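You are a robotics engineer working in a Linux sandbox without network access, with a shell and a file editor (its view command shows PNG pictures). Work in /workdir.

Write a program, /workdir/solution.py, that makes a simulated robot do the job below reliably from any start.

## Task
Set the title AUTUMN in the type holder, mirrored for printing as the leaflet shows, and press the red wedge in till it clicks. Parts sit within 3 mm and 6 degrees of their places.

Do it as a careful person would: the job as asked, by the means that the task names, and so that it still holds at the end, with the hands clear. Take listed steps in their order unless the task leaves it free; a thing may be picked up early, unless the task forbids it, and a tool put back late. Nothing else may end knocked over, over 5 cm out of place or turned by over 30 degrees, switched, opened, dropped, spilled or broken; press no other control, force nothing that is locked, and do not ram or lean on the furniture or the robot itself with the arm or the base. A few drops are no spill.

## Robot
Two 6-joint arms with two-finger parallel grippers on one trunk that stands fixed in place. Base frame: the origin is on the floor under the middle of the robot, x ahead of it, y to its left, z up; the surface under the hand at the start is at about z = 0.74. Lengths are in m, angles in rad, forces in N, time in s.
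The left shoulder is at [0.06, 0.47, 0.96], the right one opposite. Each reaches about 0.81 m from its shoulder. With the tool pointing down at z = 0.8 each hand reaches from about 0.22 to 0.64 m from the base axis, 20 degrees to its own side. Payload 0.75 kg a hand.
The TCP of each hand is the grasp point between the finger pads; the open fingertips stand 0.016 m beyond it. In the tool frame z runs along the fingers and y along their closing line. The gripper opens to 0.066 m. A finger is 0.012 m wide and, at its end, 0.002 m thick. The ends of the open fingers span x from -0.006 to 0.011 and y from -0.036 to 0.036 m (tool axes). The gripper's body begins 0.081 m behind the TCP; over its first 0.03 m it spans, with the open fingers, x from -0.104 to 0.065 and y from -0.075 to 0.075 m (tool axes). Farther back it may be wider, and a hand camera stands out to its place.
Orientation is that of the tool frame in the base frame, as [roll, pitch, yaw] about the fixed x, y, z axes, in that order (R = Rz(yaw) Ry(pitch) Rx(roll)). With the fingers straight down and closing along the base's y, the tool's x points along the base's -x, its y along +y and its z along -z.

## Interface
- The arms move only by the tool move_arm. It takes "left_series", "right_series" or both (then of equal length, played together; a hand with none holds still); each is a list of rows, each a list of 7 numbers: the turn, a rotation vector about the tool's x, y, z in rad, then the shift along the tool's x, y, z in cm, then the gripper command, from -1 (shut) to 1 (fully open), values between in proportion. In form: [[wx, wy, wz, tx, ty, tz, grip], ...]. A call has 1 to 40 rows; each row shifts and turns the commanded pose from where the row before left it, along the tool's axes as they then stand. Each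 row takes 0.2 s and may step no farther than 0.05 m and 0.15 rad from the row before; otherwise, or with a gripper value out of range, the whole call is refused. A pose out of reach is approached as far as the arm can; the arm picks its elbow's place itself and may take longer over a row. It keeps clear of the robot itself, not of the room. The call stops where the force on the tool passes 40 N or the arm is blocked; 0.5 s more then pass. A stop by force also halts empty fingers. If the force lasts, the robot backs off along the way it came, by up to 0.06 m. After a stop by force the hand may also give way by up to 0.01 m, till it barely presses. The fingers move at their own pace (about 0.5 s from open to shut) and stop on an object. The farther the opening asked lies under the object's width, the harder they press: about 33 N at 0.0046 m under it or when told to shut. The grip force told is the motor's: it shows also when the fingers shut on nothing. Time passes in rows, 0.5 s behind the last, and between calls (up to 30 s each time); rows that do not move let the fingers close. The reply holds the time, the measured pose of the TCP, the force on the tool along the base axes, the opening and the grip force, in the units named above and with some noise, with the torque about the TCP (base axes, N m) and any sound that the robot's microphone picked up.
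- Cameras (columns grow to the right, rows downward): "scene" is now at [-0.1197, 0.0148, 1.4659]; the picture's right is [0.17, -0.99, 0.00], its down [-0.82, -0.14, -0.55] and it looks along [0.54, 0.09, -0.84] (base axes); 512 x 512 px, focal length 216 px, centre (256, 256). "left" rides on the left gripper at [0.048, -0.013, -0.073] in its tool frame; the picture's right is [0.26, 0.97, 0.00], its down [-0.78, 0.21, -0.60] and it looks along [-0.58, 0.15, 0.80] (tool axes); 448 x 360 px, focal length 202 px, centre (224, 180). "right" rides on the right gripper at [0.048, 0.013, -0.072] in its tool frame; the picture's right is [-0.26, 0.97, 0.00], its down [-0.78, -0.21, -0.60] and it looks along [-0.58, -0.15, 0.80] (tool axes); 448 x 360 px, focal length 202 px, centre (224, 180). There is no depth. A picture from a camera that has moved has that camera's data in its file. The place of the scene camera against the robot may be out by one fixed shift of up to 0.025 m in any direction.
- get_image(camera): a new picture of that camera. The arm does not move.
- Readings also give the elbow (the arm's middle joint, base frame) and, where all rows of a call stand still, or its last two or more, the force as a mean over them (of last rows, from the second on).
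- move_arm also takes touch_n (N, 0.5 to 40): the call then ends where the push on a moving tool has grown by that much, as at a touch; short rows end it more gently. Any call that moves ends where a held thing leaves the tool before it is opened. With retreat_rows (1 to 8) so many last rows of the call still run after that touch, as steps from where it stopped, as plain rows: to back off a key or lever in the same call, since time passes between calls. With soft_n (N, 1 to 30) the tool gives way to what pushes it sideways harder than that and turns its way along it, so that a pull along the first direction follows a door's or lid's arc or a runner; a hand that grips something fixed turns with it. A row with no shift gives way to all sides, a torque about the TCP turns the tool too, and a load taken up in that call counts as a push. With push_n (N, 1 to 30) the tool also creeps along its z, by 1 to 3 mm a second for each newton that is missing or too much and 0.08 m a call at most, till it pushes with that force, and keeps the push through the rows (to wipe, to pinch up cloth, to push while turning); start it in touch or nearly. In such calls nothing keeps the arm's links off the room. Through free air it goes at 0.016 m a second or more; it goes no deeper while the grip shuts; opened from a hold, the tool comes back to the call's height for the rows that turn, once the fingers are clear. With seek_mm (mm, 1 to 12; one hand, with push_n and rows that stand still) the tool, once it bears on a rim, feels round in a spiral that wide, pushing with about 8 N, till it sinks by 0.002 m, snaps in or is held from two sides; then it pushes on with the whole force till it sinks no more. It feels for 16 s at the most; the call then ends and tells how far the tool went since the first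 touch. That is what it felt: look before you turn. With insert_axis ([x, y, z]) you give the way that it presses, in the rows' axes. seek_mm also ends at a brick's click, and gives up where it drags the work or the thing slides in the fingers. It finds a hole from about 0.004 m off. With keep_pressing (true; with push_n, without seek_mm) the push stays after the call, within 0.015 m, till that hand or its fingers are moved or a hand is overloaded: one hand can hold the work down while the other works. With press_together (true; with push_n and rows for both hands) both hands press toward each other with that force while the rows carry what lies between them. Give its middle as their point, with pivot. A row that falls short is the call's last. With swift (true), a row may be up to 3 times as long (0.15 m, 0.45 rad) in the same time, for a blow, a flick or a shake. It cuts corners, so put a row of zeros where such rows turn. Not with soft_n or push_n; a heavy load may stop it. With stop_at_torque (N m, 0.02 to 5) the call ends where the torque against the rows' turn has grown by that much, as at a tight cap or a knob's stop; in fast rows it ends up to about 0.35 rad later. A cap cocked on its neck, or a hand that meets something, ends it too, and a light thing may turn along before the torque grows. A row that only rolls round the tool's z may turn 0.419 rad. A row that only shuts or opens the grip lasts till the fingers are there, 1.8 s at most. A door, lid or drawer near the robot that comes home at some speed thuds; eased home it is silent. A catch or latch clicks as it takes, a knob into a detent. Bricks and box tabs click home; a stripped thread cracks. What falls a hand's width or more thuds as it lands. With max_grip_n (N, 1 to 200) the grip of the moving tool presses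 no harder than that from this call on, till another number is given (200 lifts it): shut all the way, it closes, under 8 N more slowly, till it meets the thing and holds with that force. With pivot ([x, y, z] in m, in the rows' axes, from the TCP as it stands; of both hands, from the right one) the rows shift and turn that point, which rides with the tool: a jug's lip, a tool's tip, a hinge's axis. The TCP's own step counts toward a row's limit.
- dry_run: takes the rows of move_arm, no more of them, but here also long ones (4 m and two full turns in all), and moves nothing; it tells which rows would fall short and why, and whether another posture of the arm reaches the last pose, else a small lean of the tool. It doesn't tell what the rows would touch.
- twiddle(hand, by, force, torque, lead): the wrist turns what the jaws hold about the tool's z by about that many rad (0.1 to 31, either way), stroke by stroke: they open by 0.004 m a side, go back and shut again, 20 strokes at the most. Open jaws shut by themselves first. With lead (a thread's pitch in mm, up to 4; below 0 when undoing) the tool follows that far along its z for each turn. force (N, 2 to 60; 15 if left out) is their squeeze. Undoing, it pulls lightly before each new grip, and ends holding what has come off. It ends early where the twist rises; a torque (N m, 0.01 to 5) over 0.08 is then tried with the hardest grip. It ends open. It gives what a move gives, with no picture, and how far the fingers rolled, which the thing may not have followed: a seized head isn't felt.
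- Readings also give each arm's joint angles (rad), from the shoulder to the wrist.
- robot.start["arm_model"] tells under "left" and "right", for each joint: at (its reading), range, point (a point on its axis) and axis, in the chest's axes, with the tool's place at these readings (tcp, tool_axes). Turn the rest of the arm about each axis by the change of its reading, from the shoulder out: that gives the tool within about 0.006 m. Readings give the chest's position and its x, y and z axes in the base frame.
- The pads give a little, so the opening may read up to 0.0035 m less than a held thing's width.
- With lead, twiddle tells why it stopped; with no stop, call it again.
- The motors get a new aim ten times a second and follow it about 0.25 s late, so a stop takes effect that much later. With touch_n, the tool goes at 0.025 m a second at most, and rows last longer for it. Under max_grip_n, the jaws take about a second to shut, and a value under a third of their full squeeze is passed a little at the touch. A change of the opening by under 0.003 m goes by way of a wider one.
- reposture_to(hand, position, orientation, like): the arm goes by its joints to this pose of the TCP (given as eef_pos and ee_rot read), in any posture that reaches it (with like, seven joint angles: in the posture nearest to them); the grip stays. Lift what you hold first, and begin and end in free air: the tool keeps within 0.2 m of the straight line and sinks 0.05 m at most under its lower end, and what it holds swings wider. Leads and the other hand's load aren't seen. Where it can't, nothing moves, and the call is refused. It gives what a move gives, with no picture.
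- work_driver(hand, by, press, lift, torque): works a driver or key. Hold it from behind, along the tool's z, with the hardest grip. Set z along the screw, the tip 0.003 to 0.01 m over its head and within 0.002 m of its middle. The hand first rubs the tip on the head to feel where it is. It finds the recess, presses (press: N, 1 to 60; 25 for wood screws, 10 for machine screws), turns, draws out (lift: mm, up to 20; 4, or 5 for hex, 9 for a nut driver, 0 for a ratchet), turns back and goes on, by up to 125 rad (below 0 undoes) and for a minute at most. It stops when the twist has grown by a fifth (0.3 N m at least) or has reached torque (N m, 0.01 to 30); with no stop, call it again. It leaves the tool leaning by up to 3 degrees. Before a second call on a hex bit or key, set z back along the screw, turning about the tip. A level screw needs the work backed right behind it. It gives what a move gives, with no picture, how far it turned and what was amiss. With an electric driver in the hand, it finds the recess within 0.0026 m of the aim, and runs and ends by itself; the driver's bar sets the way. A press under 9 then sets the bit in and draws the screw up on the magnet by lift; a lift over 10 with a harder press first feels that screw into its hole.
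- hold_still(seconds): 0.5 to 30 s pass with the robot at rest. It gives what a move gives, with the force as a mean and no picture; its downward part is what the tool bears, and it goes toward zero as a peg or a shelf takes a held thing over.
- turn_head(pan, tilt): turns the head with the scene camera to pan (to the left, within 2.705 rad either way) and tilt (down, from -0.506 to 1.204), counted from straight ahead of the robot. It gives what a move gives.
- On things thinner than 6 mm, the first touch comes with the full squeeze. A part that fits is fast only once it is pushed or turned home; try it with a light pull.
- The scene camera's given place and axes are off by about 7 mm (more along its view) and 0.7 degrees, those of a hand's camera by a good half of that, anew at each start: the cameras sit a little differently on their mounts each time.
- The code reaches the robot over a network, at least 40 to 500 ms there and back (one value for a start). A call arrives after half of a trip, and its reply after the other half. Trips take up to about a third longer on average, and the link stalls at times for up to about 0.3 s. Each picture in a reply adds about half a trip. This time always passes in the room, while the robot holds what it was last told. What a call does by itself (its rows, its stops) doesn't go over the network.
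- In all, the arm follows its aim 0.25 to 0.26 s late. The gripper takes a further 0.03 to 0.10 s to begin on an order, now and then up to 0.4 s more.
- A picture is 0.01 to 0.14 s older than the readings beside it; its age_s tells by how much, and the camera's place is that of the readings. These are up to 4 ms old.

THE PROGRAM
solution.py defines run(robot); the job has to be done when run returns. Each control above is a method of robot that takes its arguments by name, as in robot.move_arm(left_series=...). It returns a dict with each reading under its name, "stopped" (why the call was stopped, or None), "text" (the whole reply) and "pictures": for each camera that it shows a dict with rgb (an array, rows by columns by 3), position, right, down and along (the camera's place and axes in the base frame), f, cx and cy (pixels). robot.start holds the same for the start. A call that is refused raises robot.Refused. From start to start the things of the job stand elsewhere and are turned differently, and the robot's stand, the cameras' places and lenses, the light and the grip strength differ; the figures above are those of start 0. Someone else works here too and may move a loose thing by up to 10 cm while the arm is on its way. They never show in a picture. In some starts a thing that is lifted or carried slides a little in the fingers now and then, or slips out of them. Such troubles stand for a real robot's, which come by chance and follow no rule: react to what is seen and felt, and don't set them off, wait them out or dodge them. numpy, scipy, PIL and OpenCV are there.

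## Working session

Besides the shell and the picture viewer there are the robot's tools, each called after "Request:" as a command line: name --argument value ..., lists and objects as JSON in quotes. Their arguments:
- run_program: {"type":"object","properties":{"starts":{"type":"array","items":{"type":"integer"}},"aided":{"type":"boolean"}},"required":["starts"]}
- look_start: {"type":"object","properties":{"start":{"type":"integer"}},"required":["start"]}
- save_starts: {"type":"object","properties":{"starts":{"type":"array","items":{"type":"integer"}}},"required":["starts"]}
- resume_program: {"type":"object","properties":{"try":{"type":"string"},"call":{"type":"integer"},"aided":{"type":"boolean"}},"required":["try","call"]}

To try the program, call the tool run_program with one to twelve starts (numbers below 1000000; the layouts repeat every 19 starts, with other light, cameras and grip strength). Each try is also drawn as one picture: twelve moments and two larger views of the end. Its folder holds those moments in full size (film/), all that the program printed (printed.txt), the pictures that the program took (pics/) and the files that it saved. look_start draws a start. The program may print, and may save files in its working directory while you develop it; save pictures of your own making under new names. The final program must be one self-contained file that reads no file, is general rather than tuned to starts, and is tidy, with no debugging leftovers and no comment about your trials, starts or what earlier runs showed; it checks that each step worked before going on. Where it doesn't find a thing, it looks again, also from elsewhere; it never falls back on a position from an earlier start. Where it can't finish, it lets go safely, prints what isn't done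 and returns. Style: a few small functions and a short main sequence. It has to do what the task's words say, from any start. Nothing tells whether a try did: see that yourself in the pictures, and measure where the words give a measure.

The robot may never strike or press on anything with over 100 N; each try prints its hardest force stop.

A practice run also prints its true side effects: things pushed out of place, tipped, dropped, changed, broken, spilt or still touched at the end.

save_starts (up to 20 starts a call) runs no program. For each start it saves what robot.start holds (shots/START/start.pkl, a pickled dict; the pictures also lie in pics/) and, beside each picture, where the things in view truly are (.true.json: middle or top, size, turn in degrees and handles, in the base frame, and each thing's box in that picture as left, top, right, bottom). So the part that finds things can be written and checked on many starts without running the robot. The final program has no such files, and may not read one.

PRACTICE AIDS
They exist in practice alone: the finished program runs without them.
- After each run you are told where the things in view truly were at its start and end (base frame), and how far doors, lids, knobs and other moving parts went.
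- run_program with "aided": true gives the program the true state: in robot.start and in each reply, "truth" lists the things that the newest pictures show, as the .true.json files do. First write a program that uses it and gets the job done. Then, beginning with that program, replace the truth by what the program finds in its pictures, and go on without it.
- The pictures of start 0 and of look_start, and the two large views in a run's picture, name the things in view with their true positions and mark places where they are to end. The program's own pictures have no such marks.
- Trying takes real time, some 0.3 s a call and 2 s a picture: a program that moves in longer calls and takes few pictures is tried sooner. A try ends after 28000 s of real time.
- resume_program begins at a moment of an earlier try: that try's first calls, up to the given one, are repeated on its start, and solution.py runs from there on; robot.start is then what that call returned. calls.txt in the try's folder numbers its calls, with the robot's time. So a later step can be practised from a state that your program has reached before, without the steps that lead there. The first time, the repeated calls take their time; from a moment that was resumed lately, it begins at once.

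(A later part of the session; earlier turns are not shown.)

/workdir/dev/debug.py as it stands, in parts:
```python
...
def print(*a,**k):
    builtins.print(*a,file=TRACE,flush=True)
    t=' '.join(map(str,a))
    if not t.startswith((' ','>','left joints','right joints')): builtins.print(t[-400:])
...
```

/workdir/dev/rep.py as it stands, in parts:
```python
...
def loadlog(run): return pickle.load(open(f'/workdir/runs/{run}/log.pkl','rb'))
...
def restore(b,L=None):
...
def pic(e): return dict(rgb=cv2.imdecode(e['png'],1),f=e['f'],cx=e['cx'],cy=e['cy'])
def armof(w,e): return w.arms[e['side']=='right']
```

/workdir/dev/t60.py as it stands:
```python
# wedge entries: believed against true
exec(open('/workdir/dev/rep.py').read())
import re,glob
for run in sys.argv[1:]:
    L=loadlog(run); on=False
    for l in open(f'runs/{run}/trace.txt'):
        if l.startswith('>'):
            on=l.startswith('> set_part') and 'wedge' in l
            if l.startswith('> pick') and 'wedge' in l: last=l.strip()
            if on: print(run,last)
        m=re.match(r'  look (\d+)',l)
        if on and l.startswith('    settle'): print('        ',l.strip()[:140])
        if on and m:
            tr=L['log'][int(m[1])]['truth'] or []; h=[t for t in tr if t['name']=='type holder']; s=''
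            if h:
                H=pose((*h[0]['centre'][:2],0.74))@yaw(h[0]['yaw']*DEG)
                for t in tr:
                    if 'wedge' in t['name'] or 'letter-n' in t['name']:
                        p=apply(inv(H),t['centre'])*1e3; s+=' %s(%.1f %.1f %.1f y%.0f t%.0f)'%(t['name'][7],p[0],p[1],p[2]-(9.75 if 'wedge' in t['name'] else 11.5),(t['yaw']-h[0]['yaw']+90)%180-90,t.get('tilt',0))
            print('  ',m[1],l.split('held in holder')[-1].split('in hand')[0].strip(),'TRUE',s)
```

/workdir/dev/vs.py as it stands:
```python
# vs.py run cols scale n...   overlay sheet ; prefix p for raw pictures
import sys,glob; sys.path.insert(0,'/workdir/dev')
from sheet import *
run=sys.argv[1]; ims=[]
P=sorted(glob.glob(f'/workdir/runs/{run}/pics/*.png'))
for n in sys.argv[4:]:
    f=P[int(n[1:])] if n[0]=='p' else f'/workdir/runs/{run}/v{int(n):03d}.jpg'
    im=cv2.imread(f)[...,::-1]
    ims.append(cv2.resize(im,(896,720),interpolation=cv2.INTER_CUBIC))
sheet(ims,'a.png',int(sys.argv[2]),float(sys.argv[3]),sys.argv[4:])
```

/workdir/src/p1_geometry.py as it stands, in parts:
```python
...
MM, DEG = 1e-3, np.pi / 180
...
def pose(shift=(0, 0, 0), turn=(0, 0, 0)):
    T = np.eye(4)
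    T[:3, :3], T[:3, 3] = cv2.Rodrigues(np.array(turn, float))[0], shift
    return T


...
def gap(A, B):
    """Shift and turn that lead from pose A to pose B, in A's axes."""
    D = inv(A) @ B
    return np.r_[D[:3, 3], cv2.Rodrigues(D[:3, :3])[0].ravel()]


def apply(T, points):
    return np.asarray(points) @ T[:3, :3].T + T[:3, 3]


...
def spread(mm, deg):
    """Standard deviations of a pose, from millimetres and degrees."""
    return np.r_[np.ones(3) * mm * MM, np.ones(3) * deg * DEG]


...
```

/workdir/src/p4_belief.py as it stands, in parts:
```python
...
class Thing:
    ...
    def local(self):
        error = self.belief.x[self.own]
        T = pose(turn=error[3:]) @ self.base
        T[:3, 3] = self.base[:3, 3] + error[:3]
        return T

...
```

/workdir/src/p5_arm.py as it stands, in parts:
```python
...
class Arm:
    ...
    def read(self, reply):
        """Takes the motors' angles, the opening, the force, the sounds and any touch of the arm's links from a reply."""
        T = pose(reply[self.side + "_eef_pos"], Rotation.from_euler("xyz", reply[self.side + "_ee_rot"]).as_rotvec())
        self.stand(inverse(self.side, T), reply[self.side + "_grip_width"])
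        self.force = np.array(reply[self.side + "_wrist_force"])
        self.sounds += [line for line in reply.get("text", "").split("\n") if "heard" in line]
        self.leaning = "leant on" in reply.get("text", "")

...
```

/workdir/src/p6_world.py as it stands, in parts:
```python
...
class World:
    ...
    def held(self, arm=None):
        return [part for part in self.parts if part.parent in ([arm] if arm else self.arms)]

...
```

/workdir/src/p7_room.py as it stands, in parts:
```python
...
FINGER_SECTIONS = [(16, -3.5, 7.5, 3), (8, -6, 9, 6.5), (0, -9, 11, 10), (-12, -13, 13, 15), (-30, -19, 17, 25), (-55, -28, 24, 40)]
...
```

```bash
cd /workdir; python3 dev/t60.py 028_start2019 028_start2025 028_start2028 028_start2011 028_start2012 028_start2015 028_start2006 028_start3 028_start380001 | grep -v settle | cut -c1-150
```

```text
028_start2019 > pick call 333  wedge left lean 20 open 46
028_start2019 > pick call 333  wedge left lean 20 open 46
   79 [-77.6 0.0 40.2 -0.0 0.6 -0.3] TRUE  n(-54.0 0.1 14.5 y0 t0)  (-77.0 -1.3 38.3 y0 t0)
   80 [-76.2 -0.2 28.8 -0.3 0.6 0.5] TRUE  n(-54.0 0.1 14.5 y0 t0)  (-76.0 -0.3 27.3 y1 t1)
   81 [-77.2 -0.4 20.3 -0.5 1.1 0.1] TRUE  n(-54.0 0.1 14.5 y0 t0)  (-77.0 -1.3 18.3 y1 t1)
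028_start2025 > pick call 364  wedge left lean 20 open 46
028_start2025 > pick call 364  wedge left lean 20 open 46
   75 [-76.3 0.7 41.8 0.2 -0.0 0.1] TRUE  n(-54.6 0.5 14.5 y-1 t0)  (-75.8 0.9 43.3 y0 t2)
   76 [-76.3 -0.3 28.2 -0.8 0.6 0.2] TRUE  n(-54.6 0.5 14.5 y0 t0)  (-75.8 0.9 30.3 y0 t1)
   77 [-76.3 0.7 21.4 -1.0 1.0 -0.1] TRUE  n(-54.6 0.5 14.5 y0 t0)  (-75.6 1.9 22.3 y0 t1)
   78 [-77.3 -0.7 27.6 -0.9 0.6 -0.2] TRUE  n(-54.6 0.5 14.5 y0 t0)  (-76.9 0.0 28.3 y0 t2)
   79 [-77.1 -0.7 20.1 -0.4 0.2 -0.2] TRUE  n(-54.6 0.5 14.5 y0 t0)  (-76.9 0.0 21.3 y0 t2)
028_start2028 > pick call 270  wedge right lean 10 open 46
028_start2028 > pick call 270  wedge right lean 10 open 46
   63 [-78.1 1.0 41.4 1.6 1.1 0.1] TRUE  n(-54.1 1.0 14.5 y-1 t0)  (-77.2 2.1 41.3 y-1 t1)
   64 [-77.0 0.2 25.5 0.8 -0.0 -0.2] TRUE  n(-54.1 1.0 14.5 y-1 t0)  (-76.9 1.1 25.3 y-1 t2)
   65 [-76.9 0.4 21.0 0.7 -0.5 0.1] TRUE  n(-54.1 1.0 14.5 y-1 t0)  (-77.2 2.1 20.3 y0 t2)
028_start2011 > pick call 254  wedge left lean 0 open 46
028_start2011 > pick call 254  wedge left lean 0 open 46
   62 [-75.4 -0.3 43.4 0.3 -0.6 -0.4] TRUE  n(-55.4 0.7 14.5 y-1 t0)  (-74.8 -0.6 43.3 y0 t1)
   63 [-77.8 -0.6 26.5 0.2 0.0 0.1] TRUE  n(-55.4 0.7 14.5 y-1 t0)  (-76.8 -0.3 26.3 y0 t1)
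   64 [-77.3 -0.3 16.8 -0.0 0.3 -0.0] TRUE  n(-54.4 0.6 14.5 y0 t0)  (-75.8 -0.5 17.3 y0 t1)
028_start2012 > pick call 274  wedge left lean 40 open 46
028_start2012 > pick call 274  wedge left lean 40 open 46
   70 [-77.2 0.4 42.4 -0.1 -0.3 -0.2] TRUE  n(-55.1 0.2 14.5 y0 t0)  (-76.2 -0.3 41.3 y0 t0)
   71 [-77.0 -0.4 25.5 -0.4 -0.7 -0.1] TRUE  n(-55.1 0.2 14.5 y0 t0)  (-76.1 -1.3 25.3 y0 t1)
   72 [-75.7 1.9 23.1 0.3 -1.1 0.3] TRUE  n(-54.1 0.2 14.5 y0 t0)  (-74.3 1.8 22.3 y0 t1)
   73 [-77.6 0.2 27.1 -0.2 -0.8 0.2] TRUE  n(-53.1 0.3 14.5 y0 t0)  (-76.2 -0.3 27.3 y0 t1)
   74 [-78.4 -0.5 19.3 0.6 -0.7 0.2] TRUE  n(-53.1 0.3 14.5 y0 t0)  (-77.1 -1.4 19.3 y0 t1)
028_start2015 > pick call 222  wedge right lean 10 open 46
028_start2015 > pick call 222  wedge right lean 10 open 46
   59 [-77.3 0.4 41.7 -0.1 0.1 -0.2] TRUE  n(-54.0 0.1 14.5 y-1 t0)  (-77.0 0.7 41.3 y0 t0)
   60 [-76.6 -0.2 29.0 -0.2 0.4 -0.5] TRUE  n(-54.0 0.1 14.5 y-1 t0)  (-76.0 -0.3 28.3 y0 t0)
   61 [-76.6 0.3 19.5 0.2 -2.3 -0.4] TRUE  n(-54.0 0.1 14.5 y-1 t0)  (-77.0 0.7 18.3 y0 t1)
028_start2006 > pick call 282  wedge left lean 20 open 46
028_start2006 > pick call 282  wedge left lean 20 open 46
   73 [-77.6 -0.9 40.6 -0.1 -0.1 0.0] TRUE  n(-53.6 0.4 14.5 y0 t0)  (-77.1 -1.0 40.3 y1 t1)
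   74 [-77.5 -0.1 27.4 -0.2 0.2 0.0] TRUE  n(-53.6 0.4 14.5 y0 t0)  (-76.9 0.0 27.3 y1 t1)
   75 [-77.0 0.3 20.3 -0.6 0.5 -0.0] TRUE  n(-53.6 0.4 14.5 y0 t0)  (-75.8 0.9 20.3 y1 t1)
028_start3 > pick call 265  wedge left lean 10 open 46
028_start3 > pick call 265  wedge left lean 10 open 46
   66 [-76.8 -0.2 41.5 -0.1 -0.3 0.1] TRUE  n(-54.1 0.8 14.5 y0 t0)  (-76.2 -0.7 40.3 y0 t2)
   67 [-77.5 -0.6 26.3 -0.5 0.0 0.2] TRUE  n(-54.1 0.8 14.5 y0 t0)  (-77.2 -0.6 24.3 y0 t2)
   68 [-76.5 0.4 18.7 -0.5 -0.1 -0.3] TRUE  n(-54.1 0.8 14.5 y0 t0)  (-76.2 0.3 17.3 y0 t2)
028_start380001 > pick call 233  wedge right lean 10 open 46
028_start380001 > pick call 233  wedge right lean 10 open 46
   61 [-78.1 0.6 41.9 0.5 0.1 -0.1] TRUE  n(-54.0 0.1 14.5 y-1 t0)  (-77.0 0.7 42.3 y0 t0)
   62 [-77.9 -0.8 27.1 0.3 0.3 -0.4] TRUE  n(-54.0 0.1 14.5 y-1 t0)  (-77.0 -1.3 27.3 y0 t0)
   63 [-76.3 0.9 22.6 0.8 -0.3 -0.2] TRUE  n(-54.0 0.1 14.5 y-1 t0)  (-76.0 0.7 22.3 y0 t1)
   64 [-76.9 -1.7 27.8 -0.1 0.0 0.1] TRUE  n(-54.0 0.1 14.5 y-1 t0)  (-77.0 -1.3 27.3 y0 t0)
   65 [-76.4 0.4 18.5 0.1 -2.5 0.2] TRUE  n(-54.0 0.1 14.5 y-1 t0)  (-77.0 0.7 18.3 y0 t0)
```

```bash
cd /workdir; tail -5 dev/debug.py | cut -c1-400; cat > dev/t62.py <<'E'
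# t62.py run look0 look1 : every move between looks, with the held part's believed pose in the holder
exec(open('/workdir/dev/rep.py').read())
run=sys.argv[1]; a,b=map(int,sys.argv[2:4]); L=loadlog(run)
np.set_printoptions(suppress=True,linewidth=220,precision=1)
for n in range(a+1,b+1):
    e=L['log'][n]; w=restore(e['before']); arm=armof(w,e); p=w.held()[0]; H=inv(w.holder.pose())
    f=lambda q: gap(np.eye(4),H@arm.pose(q)@p.local())/spread(1,1)
    for c,side,q0,path,q,a0,aim,sag in L['moves']:
        if L['log'][n-1]['call']<c<=e['call'] and side==arm.side:
            print(c,'want',f(path[-1])[:3],'got',f(q)[:3],'ask',((path[-1]-q0)*1e3).round().astype(int),'did',((q-q0)*1e3).round().astype(int),'cmd',((aim-a0)*1e3).round().astype(int),'play',((aim-q-sag)*1e3).round().astype(int),'sag',(sag*1e3).round().astype(int))
    print('look',n)
print('slope mm/mrad'); print(np.array([(f(arm.q+s)-f(arm.q))[:3] for s in np.eye(6)*1e-3]).T.round(2).astype(str))
E
python3 dev/t62.py 028_start655802 70 84
```

```text
    if w:
        dreport(w); m=np.dstack([np.clip(w.heights()*3000,0,255),w.table.roomy*60,np.clip(w.heights()*3000,0,255)]).astype(np.uint8)
        cv2.imwrite('map.png',np.ascontiguousarray(m[200:1200,150:750].transpose(1,0,2)[::-1,::-1]))
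        pickle.dump(dict(log=DBG['log'],table=dict(leaflet=w.table.leaflet.astype(np.float16),roomy=w.table.roomy,bare=w.table.bare,extent=w.table.extent),moves=DBG['moves'],end=snapshot(w)),open('log.pkl','wb'))
    print('latched',w.latched(),'row',''.join(p.kind[0] for p in w.row()),'done: calls',DBG['calls'],'looks',DBG['n'],'real %.0fs'%(time.time()-t0))
308 want [-77.   -0.2  27.4] got [-76.1  -0.9  27.1] ask [  0  25   0   3 -16 -17] did [  0  27  -1   8 -15 -20] cmd [  0  26   0   3 -16 -17] play [ 2 12  4  2 -2 -1] sag [ 0 -6 -3 -1 -4 -8]
309 want [-76.6  -0.1  26.6] got [-76.2  -1.1  25.9] ask [ 0  0  0 -4 -4  2] did [ 1  1  1 -3 -3 -1] cmd [ 0  0  0 -7 -4  5] play [ 1 11  3 -3 -2  5] sag [ 0 -6 -3 -1 -4 -8]
310 want [-76.9  -0.   27.3] got [-77.2   2.   27.5] ask [  0   0  -9 -13   6  15] did [  0   4 -19 -22   6  23] cmd [  0   0 -15 -13  10  15] play [ 1  8 -3 -1  1  1] sag [  0  -6   7   6  -4 -12]
311 want [-77.1   0.   27.6] got [-76.6   1.5  27.8] ask [0 0 0 2 9 2] did [ 0  0  0  5  2 -2] cmd [0 0 0 5 9 2] play [ 1  7 -3 -2  8  5] sag [  0  -6   7   6  -4 -12]
312 want [-77.    0.   27.4] got [-76.9  -1.5  26.6] ask [ 0  0  0 -3  7  3] did [0 0 4 1 9 3] cmd [ 0  0  0 -3  7  3] play [ 0  8 -7 -5  2  6] sag [  0  -6   7   6   0 -12]
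313 want [-76.8   0.   26.7] got [-76.9  -1.2  27. ] ask [ 0  0  0  0 -7 -4] did [ 0  1 -5 -2  3 -4] cmd [  0   0   0   0 -10 -12] play [  1   6  -3  -3 -11  -1] sag [  0  -6   7   6   0 -12]
look 71
315 want [-76.9  -0.1  25.3] got [-77.    1.8  26.7] ask [ 0  3  0  4 -8 -2] did [  0   1  -2   0 -12  -2] cmd [ 0  9  0  8 -8 -2] play [ 1 14 -1  6 -1 -1] sag [  0  -6   7   6  -5 -12]
316 want [-76.8  -0.   25.2] got [-76.7  -0.1  25. ] ask [ 0  0  7  7  0 -4] did [ -2  -2  17  25  -7 -16] cmd [ 0  0 11  7  0 -5] play [ 3 16  4  1  6 -2] sag [ 0 -6 -4 -8 -5 -1]
317 want [-77.   -0.   19.3] got [-76.    1.4  24.2] ask [  0  10   0   4  -8 -15] did [  0   3  -1   4  -9 -14] cmd [  0  10   0   4 -15 -15] play [ 2 23  4  1 -1 -2] sag [ 0 -6 -4 -8 -4 -3]
318 want [-76.9   0.1  19.1] got [-75.6   2.4  24. ] ask [ 0  8  0 -1  0 -1] did [ 1  2 -4 -1 -3 -4] cmd [ 0  8  0 -4  0 -1] play [ 2 28  8 -2  1  1] sag [ 0 -6 -4 -8 -4 -3]
319 want [-77.   -0.   19.3] got [-75.5   2.4  23.9] ask [ 0  6  0 -7  6  9] did [-1  2 -3  1  2  1] cmd [ 0  6  0 -7  6 10] play [ 2 33 11 -9  5 10] sag [ 0 -6 -4 -8 -4 -3]
look 72
322 want [-77.5  -0.4  27.3] got [-78.7   0.5  24.5] ask [  0  -9   0 -18  20  26] did [  0  -7   5 -22   9  28] cmd [  0 -23   0 -24  20  29] play [ -1 -12  -6  -2   1   2] sag [ 0 -8 -4 -4  6 -2]
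323 want [-77.5  -0.4  27.3] got [-78.2   0.4  26.3] ask [ 0 -3  0  7  6 -6] did [-1  0 -4  5  7 -6] cmd [ 0 -3  0 10  6 -9] play [  0 -15  -2   4   1  -2] sag [ 0 -8 -4 -4  5 -2]
324 want [-77.4  -0.4  27. ] got [-78.1   0.1  26.6] ask [ 0  0  0  6  3 -2] did [ 0  0 -1 -1  3  1] cmd [ 0  0  0  6  3 -2] play [  0 -15   0  11   2  -4] sag [ 0 -8 -4 -4  5 -2]
look 73
326 want [-77.2  -0.5  25.3] got [-76.8  -1.8  25.2] ask [  0   0   9  15  -8 -10] did [  0   0  12  21  -6 -17] cmd [  0   0  13  15 -12 -10] play [  0 -15   3   2  -2  -2] sag [ 0 -8 -7 -1  3  1]
327 want [-77.1  -0.5  25. ] got [-77.3  -1.3  25. ] ask [ 0  0  0 -3 -6  1] did [ 0 -2  3 -2 -5  5] cmd [ 0  0  0 -6 -6  4] play [  0 -13   0  -2  -2  -3] sag [ 0 -8 -7 -1  3  1]
328 want [-77.2  -0.5  25. ] got [-77.3  -0.4  25.2] ask [ 0  0  0  0 -3 -6] did [ 0  0 -1 -2 -3 -4] cmd [ 0  0  0  0 -3 -6] play [  0 -13   1   0  -3  -4] sag [ 0 -8 -7 -1  3  1]
329 want [-77.6  -0.5  19.5] got [-76.9   2.1  24.3] ask [  0   0  25  22 -28 -32] did [  0  -3  13  13 -24 -17] cmd [  0   0  27  23 -28 -32] play [ -1 -10   3   1  -2  -2] sag [  0  -8   5   8  -2 -16]
330 want [-77.6  -0.5  19.6] got [-76.8   1.9  24.2] ask [  0   0  18  13 -10 -22] did [ -2  -7  22  24 -17 -30] cmd [  0   0  18  13 -10 -22] play [ 1 -3  4  2 -1 -1] sag [ 0 -8  1 -3  4 -8]
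331 want [-77.5  -0.5  19.3] got [-77.3   1.   23.8] ask [ 0  7  0  0  5 -3] did [ -1  -2   6   8   1 -14] cmd [ 0 22  0  0  8 -3] play [ 3 21 -3 -6  5 -2] sag [ 0 -8  1 -3  4  3]
look 74
334 want [-77.   -0.9  27.4] got [-79.2   0.   25.7] ask [ 0 -4  0 -4 11 13] did [-4 -4  7  0  5 12] cmd [  0 -15   0  -8  20  22] play [  4 -12   0  -6   7   2] sag [ 0 -8 -7 -1  3  3]
335 want [-77.2  -0.9  27.6] got [-76.   -3.2  27.3] ask [  0   0   0  16   4 -17] did [ 4 -2  3 12  6 -8] cmd [  0   0   0  23   4 -20] play [  0 -10  -3   2   5  -1] sag [ 0 -8 -7  4  3 -6]
336 want [-77.3  -0.9  28. ] got [-76.9  -3.3  26.8] ask [  0   0  -9 -19   0  12] did [ 0 -1  0 -7  1  5] cmd [  0   0  -9 -22   0  15] play [  0  -9 -13  -1   5   8] sag [ 0 -8 -7 -9  3 -6]
337 want [-77.2  -0.9  27.6] got [-76.7   2.   30.4] ask [ 0  0 -4 -7 -6  0] did [  0   1 -17 -15  -5   7] cmd [  0   0  -4  -7 -12   0] play [  0 -10  -4  -2  -2   1] sag [ 0 -8 -4 -1  3 -6]
338 want [-77.1  -0.9  27.4] got [-77.5  -0.2  27.7] ask [ 0  0 11  8  0 -7] did [ 0 -1 11  4 -3 -4] cmd [  0   0  18  11   0 -10] play [ 0 -8  3  5  0 -5] sag [ 0 -8 -4 -1  3 -6]
339 want [-77.3  -0.9  27.8] got [-76.9  -1.6  26.7] ask [ 0  0  0  2  3 -2] did [ 1  0  3  3  0 -5] cmd [ 0  0  0  2  4 -2] play [-1 -9  0  4  4 -2] sag [ 0 -8 -4 -1  3 -6]
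look 75
341 want [-77.3  -1.   26.4] got [-76.5  -2.   27.8] ask [ 0  0  0 -3 -3  3] did [ 0 -1 -1  4  3  0] cmd [ 0  0  0 -8 -9  6] play [-1 -8  1 -8 -8  5] sag [ 0 -8 -4 -1  3 -6]
342 want [-76.9  -0.9  25.5] got [-77.2   0.3  25.9] ask [  5   0   0 -21 -13  14] did [  4  -2   2 -22 -19  15] cmd [  7   0   0 -21 -13  14] play [ 2 -6 -1 -1 -2  1] sag [ 0 -8 -4 -7  3 -4]
343 want [-77.2  -1.   25.8] got [-77.8  -0.7  25.7] ask [ 0  0  0  0  6 -2] did [ 0 -3  5 -1  1 -1] cmd [ 0  0  0  0  9 -5] play [ 2 -4 -6  0  6 -3] sag [ 0 -8 -4 -7  3 -4]
344 want [-77.2  -1.   26.2] got [-77.8  -1.6  26. ] ask [ 0  0  0  4  1 -5] did [ 1 -1  0 -5  4  3] cmd [ 0  0  0  6  1 -5] play [  1  -3  -6  10   3 -11] sag [ 0 -8 -4 -7  3 -4]
345 want [-76.9  -0.9  25.3] got [-76.2  -2.4  26.6] ask [ 0  5 -6  4  0 -2] did [  1  -1   3   9  -1 -15] cmd [ 0 20 -6  4  0 -2] play [  0  18 -15   2   5  -2] sag [ 0 -8 -4 -2  3  0]
346 want [-76.9  -0.9  25.3] got [-76.6  -0.2  26.7] ask [  0   5  -9 -11   0  18] did [  0   5 -14 -16   3  21] cmd [  0   5  -9 -14   0  21] play [ 0 19 -3 -2  2  2] sag [  0  -8 -10   2   3  -4]
347 want [-77.   -0.9  19.3] got [-75.7   1.   24.3] ask [ 0 16 -9  0  0  0] did [ -1  13 -15   6   4   2] cmd [ 0 16 -9  0  0  0] play [ 1 12 -3 -7 -2 -1] sag [ 0  3 -4  2  3 -4]
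348 want [-77.   -0.9  19.3] got [-75.8   1.   24.1] ask [ 0  7  0 -5  3 -1] did [  0  -1   2   0  -3 -11] cmd [ 0  7  0 -5  6 -1] play [  1  20  -6 -12   7  -1] sag [ 0  3 -4  2  3  6]
349 want [-77.   -0.9  19.3] got [-75.7   1.1  24.1] ask [ 0  6  0 -5  3  9] did [-1  3 -6  0  6  4] cmd [ 0  6  0 -5  3 12] play [  1  23   0 -17   5   6] sag [ 0  3 -4  2  3  6]
look 76
352 want [-78.3  -0.   27.3] got [-77.2  -0.1  26. ] ask [  0  -9   0 -24  15  29] did [  0  -8   6 -10   6  19] cmd [  0 -21   0 -30  18  35] play [ -1 -12  -4  -1   1   1] sag [  0  -9 -10 -12  12   7]
look 77
354 want [-78.1  -0.1  25.2] got [-78.2  -0.2  25.3] ask [ 0  0  0 -6  1  0] did [ 0  1 -2 -8  4  5] cmd [ 0  0  0 -6  1  0] play [ -1 -13  -2  -1  -1  -4] sag [  0  -9 -10 -10  12   7]
355 want [-78.2  -0.1  19.3] got [-78.2   0.4  25.2] ask [  0  11   0   7 -10 -14] did [ 1 -1  0 -5 -4  1] cmd [  0  35   0  10 -10 -14] play [ -2  23  -1  14  -7 -18] sag [  0  -9 -10 -10  12   7]
356 want [-78.2  -0.1  19.3] got [-77.5   1.1  25.1] ask [  0  11   0   7  -7 -10] did [-2  3 -2 12 -1 -5] cmd [  0  11   0   7  -7 -10] play [  0  31   0   2 -13 -24] sag [  0  -9 -10  -2  12   7]
357 want [-78.4  -0.1  19.4] got [-76.9   2.6  24. ] ask [ 0  9  0  0 -2 -9] did [ -1   6  -4   7  -5 -26] cmd [ 0  9  0  0 -2 -9] play [  1  34   5  -6 -10  -2] sag [  0  -9 -10  -2  12   2]
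look 78
360 want [-77.4   0.4  27.4] got [-79.7  -0.5  25.2] ask [  0  -7   0 -10  13  19] did [ -2 -11  13 -12   8  19] cmd [  0 -18   0 -17  20  36] play [  1 -12  -7  -1   2   1] sag [  0  -5 -10  -8  17   6]
361 want [-77.4   0.4  27.2] got [-77.5  -1.3  28.1] ask [  0   0   0  17  -5 -18] did [ 1  1 -8  6 11 -9] cmd [  0   0   0  20  -8 -21] play [  0 -13   1  13 -17  -2] sag [  0  -5 -10  -8  17  -3]
362 want [-77.5   0.4  28.2] got [-77.3  -0.4  28.1] ask [ 0  0  0  0 -8  3] did [ 0  0 -1  0 -4  2] cmd [ 0  0  0  0 -8  6] play [  0 -13   2  13 -20   3] sag [  0  -5 -10  -8  17  -3]
363 want [-77.6   0.4  27.8] got [-77.7   2.6  27.9] ask [ 0  0  0 -3 -3  3] did [  1  -2   3  -5 -16  -1] cmd [  0   0   0 -17  -3   3] play [ -1 -12  -1   1  -1   7] sag [  0  -5 -10  -8  10  -3]
364 want [-77.6   0.4  27.8] got [-77.8   0.4  27.8] ask [ 0  0  0  1 10  4] did [ 1  0 -1 -5 10 13] cmd [ 0  0  0  2 13  4] play [ -2 -11   0   7   1   1] sag [  0  -5 -10  -8   9  -7]
look 79
366 want [-77.4   0.3  25.5] got [-78.    0.2  25.8] ask [  0   0  12  16 -12 -20] did [  0  -2  14  13 -12 -20] cmd [  0   0  15  16 -15 -23] play [-1 -9  3  2 -1 -1] sag [  0  -5 -12   1   8  -6]
367 want [-77.4   0.3  19.4] got [-77.2  -0.3  25.4] ask [  0  13   0  13 -11 -14] did [-1  2  2 12 -1 -7] cmd [  0  34   0  13 -11 -14] play [ -1  23   1   2 -12  -1] sag [  0  -5 -12   1   8 -13]
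368 want [-77.5   0.4  19.4] got [-75.7   2.1  24.1] ask [  0  11   0   5 -12 -11] did [ -1   8  -4  18 -10 -26] cmd [  0  11   0   5 -12 -11] play [ 1 12  5  1 -2 -2] sag [  0   8 -12 -12  -3   2]
369 want [-77.5   0.4  19.4] got [-75.1   2.9  23.6] ask [  0   5   0 -10   3  14] did [ 2  1 -2 -6 -6  8] cmd [  0   5   0 -13   6  17] play [-2 17  7 -6 11  1] sag [  0   8 -12 -12  -3   8]
look 80
372 want [-76.4  -1.2  27.2] got [-76.6  -1.1  28.8] ask [  0   0 -19 -28  40  44] did [ -2   1 -24 -26  49  43] cmd [  0   0 -22 -34  41  51] play [ 1  1 -3 -2  2  1] sag [ 0 -5 -6 -2 -1 -5]
look 81
374 want [-76.3  -1.3  25.3] got [-76.   -1.1  25.1] ask [  0   0  16  17 -16 -17] did [  1   1  14  14 -18 -12] cmd [  0   0  23  20 -19 -20] play [ 0  1  3  2 -2 -1] sag [  0  -5  -5   2   1 -10]
375 want [-76.3  -1.3  19.3] got [-75.2  -0.3  25. ] ask [  0  10   0   4  -7 -11] did [ -1   0   7  17  -9 -12] cmd [  0  21   0   4  -7 -11] play [ 2 22 -3  1 -2 -1] sag [  0  -5  -5 -12   3  -9]
376 want [-76.4  -1.2  19.3] got [-75.   -0.1  25. ] ask [  0   8   0  -3  -3 -11] did [ 0  1 -1  0 -1 -6] cmd [  0   8   0  -6  -3 -11] play [ 2 30 -2 -5 -4 -1] sag [  0  -5  -5 -12   3 -13]
377 want [-76.4  -1.2  19.3] got [-74.9   0.4  24.9] ask [ 0  8  0 -5 -1 -3] did [ 0  0  0  0 -3 -1] cmd [ 0  8  0 -5 -1 -3] play [  1  38  -2 -10  -2  -3] sag [  0  -5  -5 -12   3 -13]
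look 82
380 want [-77.9   1.   27.4] got [-76.2  -1.3  25.3] ask [  0   0 -23 -46  23  32] did [  4  -3  -8 -38  11  29] cmd [  0   0 -23 -46  23  32] play [-3  6 -3 -1  2  2] sag [  0  -5 -24 -15  17  -4]
381 want [-77.7   0.9  27.4] got [-78.5  -0.7  26. ] ask [  0   0 -15 -25   8  16] did [  0   1 -14 -31  14  12] cmd [  0   0 -15 -25   8  16] play [-4  5 -3 -1  1  2] sag [  0  -5 -25  -9  11   0]
382 want [-77.7   0.9  27.4] got [-77.5   2.9  31. ] ask [ 0  0 -3  2 -4  6] did [  0   0 -16  -7   3  15] cmd [ 0  0 -3  5 -7  6] play [-3  5 -3 11 -9  1] sag [  0  -5 -11  -9  11  -9]
383 want [-77.7   1.   27.3] got [-77.1   0.4  30.2] ask [0 6 0 2 4 2] did [ 1  0  3  4  6 -2] cmd [ 0 13  0  2 14  2] play [-4 18 -7  9  1  5] sag [  0  -5 -11  -9   9  -9]
384 want [-77.7   1.   27.3] got [-78.8   1.4  26.4] ask [ 0  4  0 -2 -6  2] did [-1  5 -2 -8 -5 -5] cmd [  0   4   0 -12  -9   2] play [-3 17 -5 -2 -2 12] sag [  0  -5 -11  -3   9  -9]
look 83
386 want [-77.6   1.   25.2] got [-78.4   0.7  24.2] ask [ 0  3  0 12  0  4] did [0 4 0 7 1 7] cmd [ 0  3  0 15  0  4] play [-3 16 -5  2 -4  2] sag [  0  -5 -11   2   9  -2]
387 want [-77.7   0.9  19.3] got [-77.2   1.1  23.8] ask [  0  10   0  11 -10 -13] did [-1  5 -4 12  0 -8] cmd [  0  10   0  11 -10 -16] play [ -2  21  -1   2 -13  -1] sag [  0  -5 -11   2   9  -8]
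388 want [-77.8   0.9  19.4] got [-75.9   2.9  23.5] ask [ 0  7  0  0 -5 -5] did [ 0  6 -8  5 -4 -5] cmd [ 0  7  0  0 -5 -5] play [ -2  22   7  -4 -14  -1] sag [  0  -5 -11   2   9  -8]
389 want [-77.9   0.9  19.8] got [-75.5   4.2  23.4] ask [ 0  0  8 -7  0  1] did [  0  -3   9   9 -14 -13] cmd [ 0  0  8 -7  0  4] play [ -2  25   3 -19   0  16] sag [ 0 -5 -8  2  9 -8]
look 84
slope mm/mrad
[['0.52' '-0.09' '-0.13' '0.13' '-0.01' '-0.0']
 ['-0.41' '-0.18' '-0.25' '-0.02' '-0.22' '-0.0']
 ['0.0' '-0.65' '-0.35' '0.11' '-0.02' '-0.0']]
```

```bash
cd /workdir; python3 - <<'E'
exec(open('/workdir/dev/rep.py').read())
L=loadlog('028_start655802')
for n in (72,104,108,240,266):
    e=L['log'][n]; w=restore(e['before'],L); a=armof(w,e); p=w.held()[0]; T=inv(w.holder.pose())@a.pose()
    print(n,'tool in holder',(T[:3,3]*1e3).round(1),'x',T[:3,0].round(2),'z',T[:3,2].round(2),'open',a.opening)
    print('   finger sections (x,z) back/front:',[ (apply(T,np.array([(b,0,z),(f,0,z)])*MM)[:,[0,2]]*1e3).round(1).tolist() for z,b,f,t in FINGER_SECTIONS[:4]])
E
python3 dev/vs.py 028_start655802 2 1 103 104 108 114
```

```text
72 tool in holder [-88.7   1.2  48.8] x [ 0.75 -0.02  0.67] z [ 0.67  0.02 -0.75] open 0.0283
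   finger sections (x,z) back/front: [[[-80.6, 34.5], [-72.4, 41.9]], [[-87.8, 38.8], [-76.6, 48.8]], [[-95.4, 42.8], [-80.5, 56.1]], [[-106.4, 49.1], [-87.0, 66.4]]]
104 tool in holder [-85.3   2.9  51.7] x [-0.76 -0.   -0.65] z [ 0.65 -0.   -0.76] open 0.0283
   finger sections (x,z) back/front: [[[-72.2, 41.8], [-80.6, 34.7]], [[-75.5, 49.5], [-86.9, 39.8]], [[-78.5, 57.6], [-93.7, 44.6]], [[-83.2, 69.3], [-103.0, 52.4]]]
108 tool in holder [-87.6   2.7  49.1] x [-0.75 -0.   -0.67] z [ 0.67  0.01 -0.75] open 0.0283
   finger sections (x,z) back/front: [[[-74.3, 39.5], [-82.5, 32.1]], [[-77.8, 47.1], [-89.0, 37.1]], [[-80.9, 55.1], [-95.8, 41.7]], [[-85.9, 66.7], [-105.3, 49.3]]]
240 tool in holder [-87.1  -0.4  48.6] x [ 0.84 -0.01  0.54] z [ 0.54  0.04 -0.84] open 0.0283
   finger sections (x,z) back/front: [[[-81.5, 33.3], [-72.2, 39.2]], [[-87.9, 38.7], [-75.2, 46.8]], [[-94.7, 43.8], [-77.8, 54.6]], [[-104.5, 51.7], [-82.6, 65.7]]]
266 tool in holder [-88.1   2.3  47. ] x [-0.75 -0.01 -0.66] z [ 0.66  0.01 -0.75] open 0.0286
   finger sections (x,z) back/front: [[[-74.9, 37.3], [-83.2, 30.1]], [[-78.3, 45.0], [-89.6, 35.1]], [[-81.3, 53.0], [-96.3, 39.8]], [[-86.2, 64.6], [-105.8, 47.5]]]
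```

View /workdir/pics/a.png

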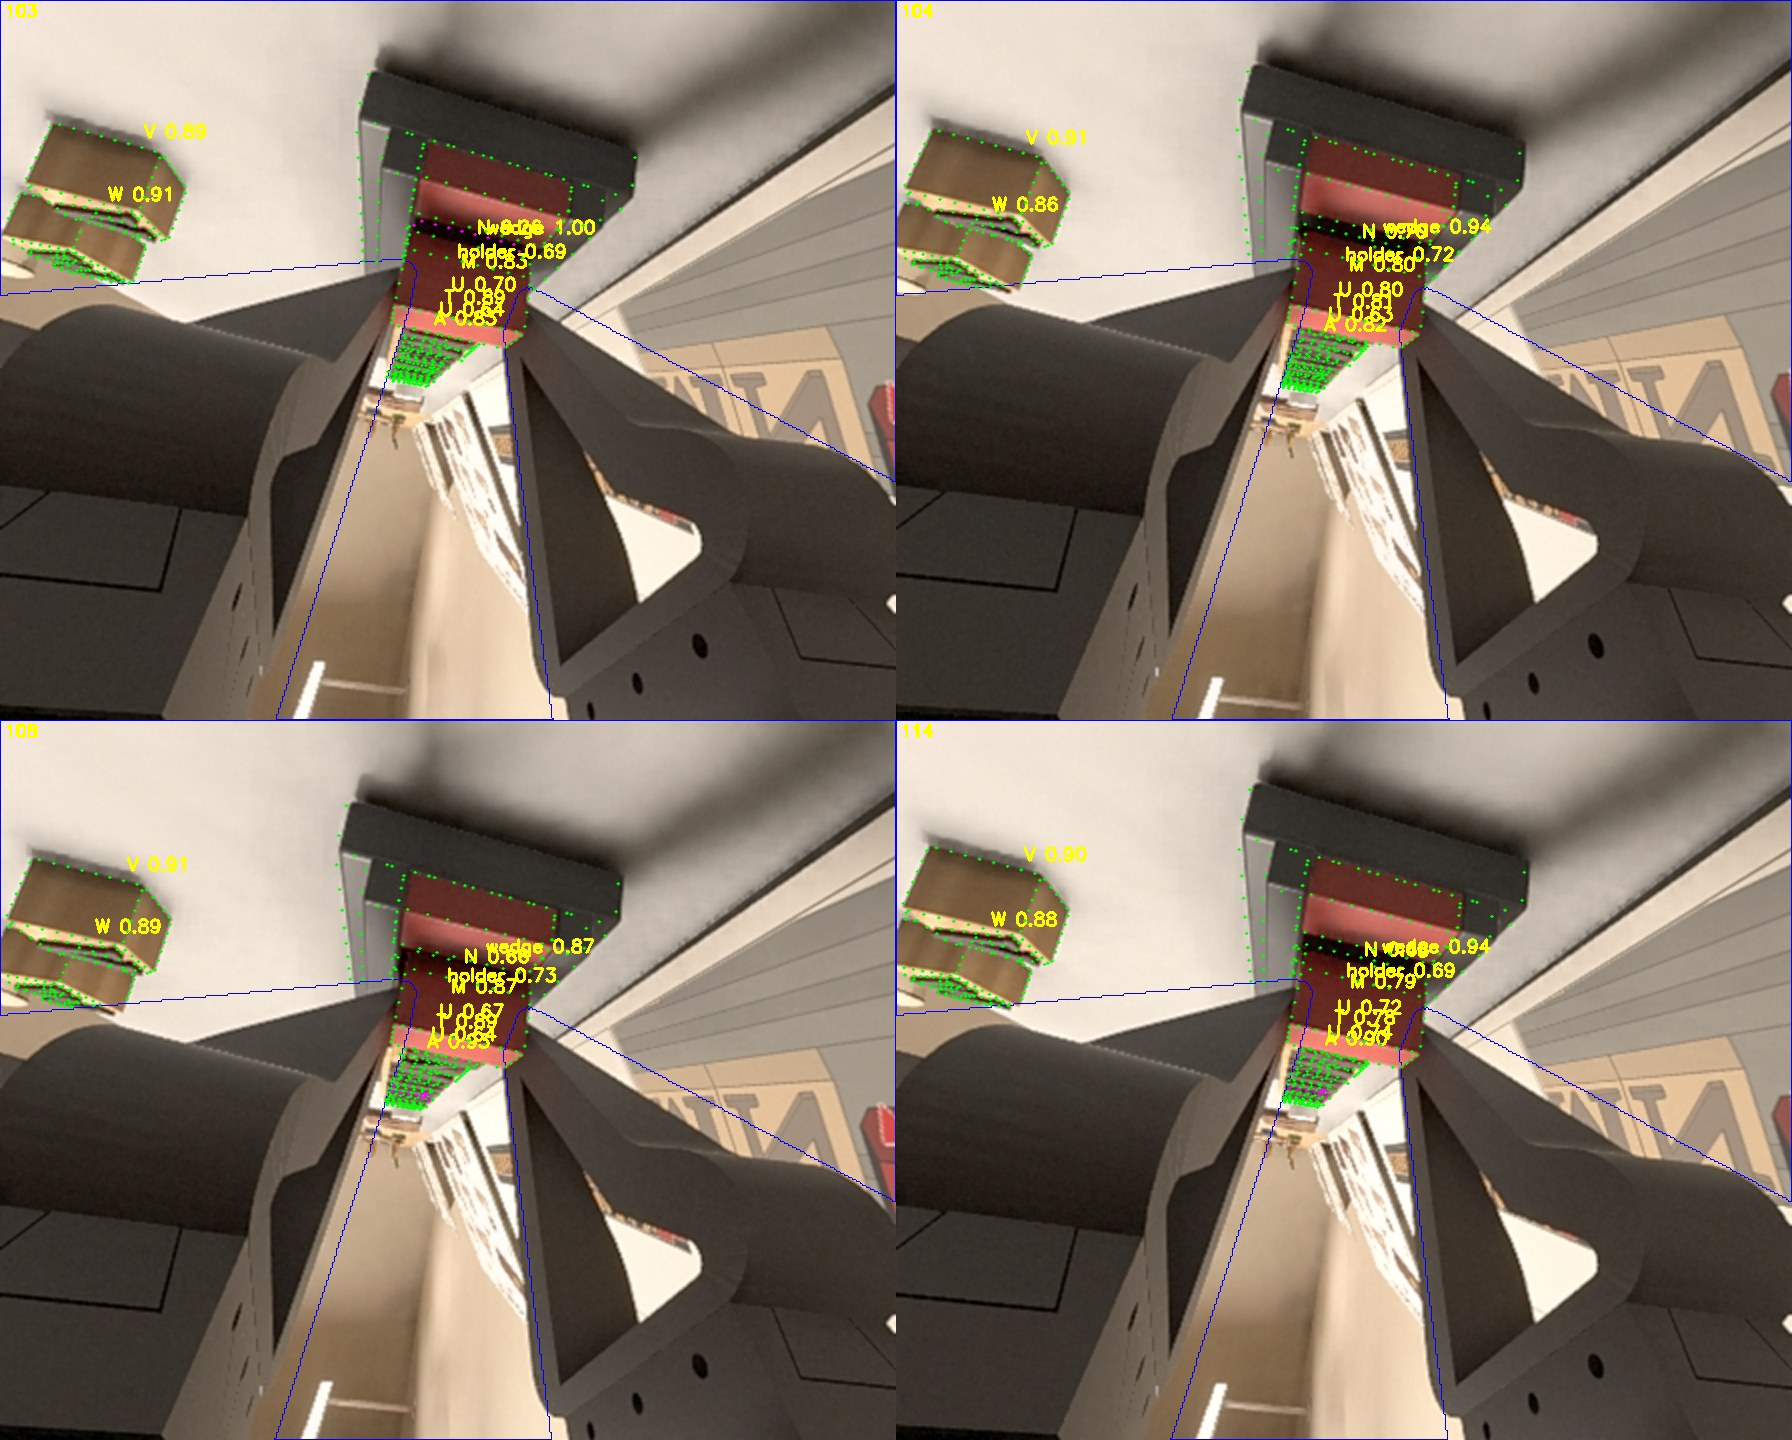

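```bash
cd /workdir; python3 - <<'E'
exec(open('/workdir/dev/rep.py').read())
L=loadlog('028_start655802')
ims=[]
for n in (107,108,109,113,114,104):
    im=pic(L['log'][n])['rgb'][60:220,160:300]; im=(255*(im/255.)**0.6).astype(np.uint8)
    im=cv2.resize(im,None,fx=4.5,fy=4.5,interpolation=cv2.INTER_CUBIC); cv2.putText(im,str(n),(5,25),0,0.9,(255,255,0),2); ims.append(im)
    print(n,[ {k:v for k,v in t.items() if k not in('box','size')} for t in L['log'][n]['truth'] if 'letter-n' in t['name'] or 'wedge' in t['name'] or 'holder' in t['name']])
cv2.imwrite('pics/a.png',np.vstack([np.hstack(ims[:3]),np.hstack(ims[3:])])[...,::-1])
E
```

```text
107 [{'name': 'type holder', 'centre': [0.539, -0.045, 0.753], 'yaw': -94.0, 'tilt': 0, 'foot_top_z': [0.74, 0.767]}, {'name': 'letter-n type block', 'centre': [0.543, 0.008, 0.766], 'yaw': -95.0, 'tilt': 0, 'foot_top_z': [0.754, 0.777]}, {'name': 'locking wedge', 'centre': [0.544, 0.03, 0.778], 'yaw': -95.0, 'tilt': 2, 'foot_top_z': [0.768, 0.788]}]
108 [{'name': 'type holder', 'centre': [0.539, -0.045, 0.753], 'yaw': -94.0, 'tilt': 0, 'foot_top_z': [0.74, 0.767]}, {'name': 'letter-n type block', 'centre': [0.543, 0.008, 0.768], 'yaw': -94.0, 'tilt': 10, 'foot_top_z': [0.754, 0.782]}, {'name': 'locking wedge', 'centre': [0.545, 0.032, 0.772], 'yaw': -94.0, 'tilt': 2, 'foot_top_z': [0.762, 0.783]}]
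109 [{'name': 'type holder', 'centre': [0.539, -0.045, 0.753], 'yaw': -94.0, 'tilt': 0, 'foot_top_z': [0.74, 0.767]}, {'name': 'letter-n type block', 'centre': [0.542, 0.009, 0.766], 'yaw': -94.0, 'tilt': 0, 'foot_top_z': [0.754, 0.777]}, {'name': 'locking wedge', 'centre': [0.543, 0.031, 0.779], 'yaw': -95.0, 'tilt': 0, 'foot_top_z': [0.769, 0.789]}]
113 [{'name': 'type holder', 'centre': [0.539, -0.045, 0.753], 'yaw': -94.0, 'tilt': 0, 'foot_top_z': [0.74, 0.767]}, {'name': 'letter-n type block', 'centre': [0.542, 0.008, 0.766], 'yaw': -94.0, 'tilt': 0, 'foot_top_z': [0.754, 0.777]}, {'name': 'locking wedge', 'centre': [0.542, 0.029, 0.777], 'yaw': -94.0, 'tilt': 1, 'foot_top_z': [0.767, 0.787]}]
114 [{'name': 'type holder', 'centre': [0.539, -0.045, 0.753], 'yaw': -94.0, 'tilt': 0, 'foot_top_z': [0.74, 0.767]}, {'name': 'letter-n type block', 'centre': [0.543, 0.008, 0.767], 'yaw': -94.0, 'tilt': 7, 'foot_top_z': [0.754, 0.78]}, {'name': 'locking wedge', 'centre': [0.544, 0.03, 0.775], 'yaw': -94.0, 'tilt': 2, 'foot_top_z': [0.765, 0.785]}]
104 [{'name': 'type holder', 'centre': [0.539, -0.045, 0.753], 'yaw': -94.0, 'tilt': 0, 'foot_top_z': [0.74, 0.767]}, {'name': 'letter-n type block', 'centre': [0.543, 0.008, 0.767], 'yaw': -94.0, 'tilt': 5, 'foot_top_z': [0.754, 0.78]}, {'name': 'locking wedge', 'centre': [0.545, 0.03, 0.775], 'yaw': -94.0, 'tilt': 0, 'foot_top_z': [0.765, 0.785]}]
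```

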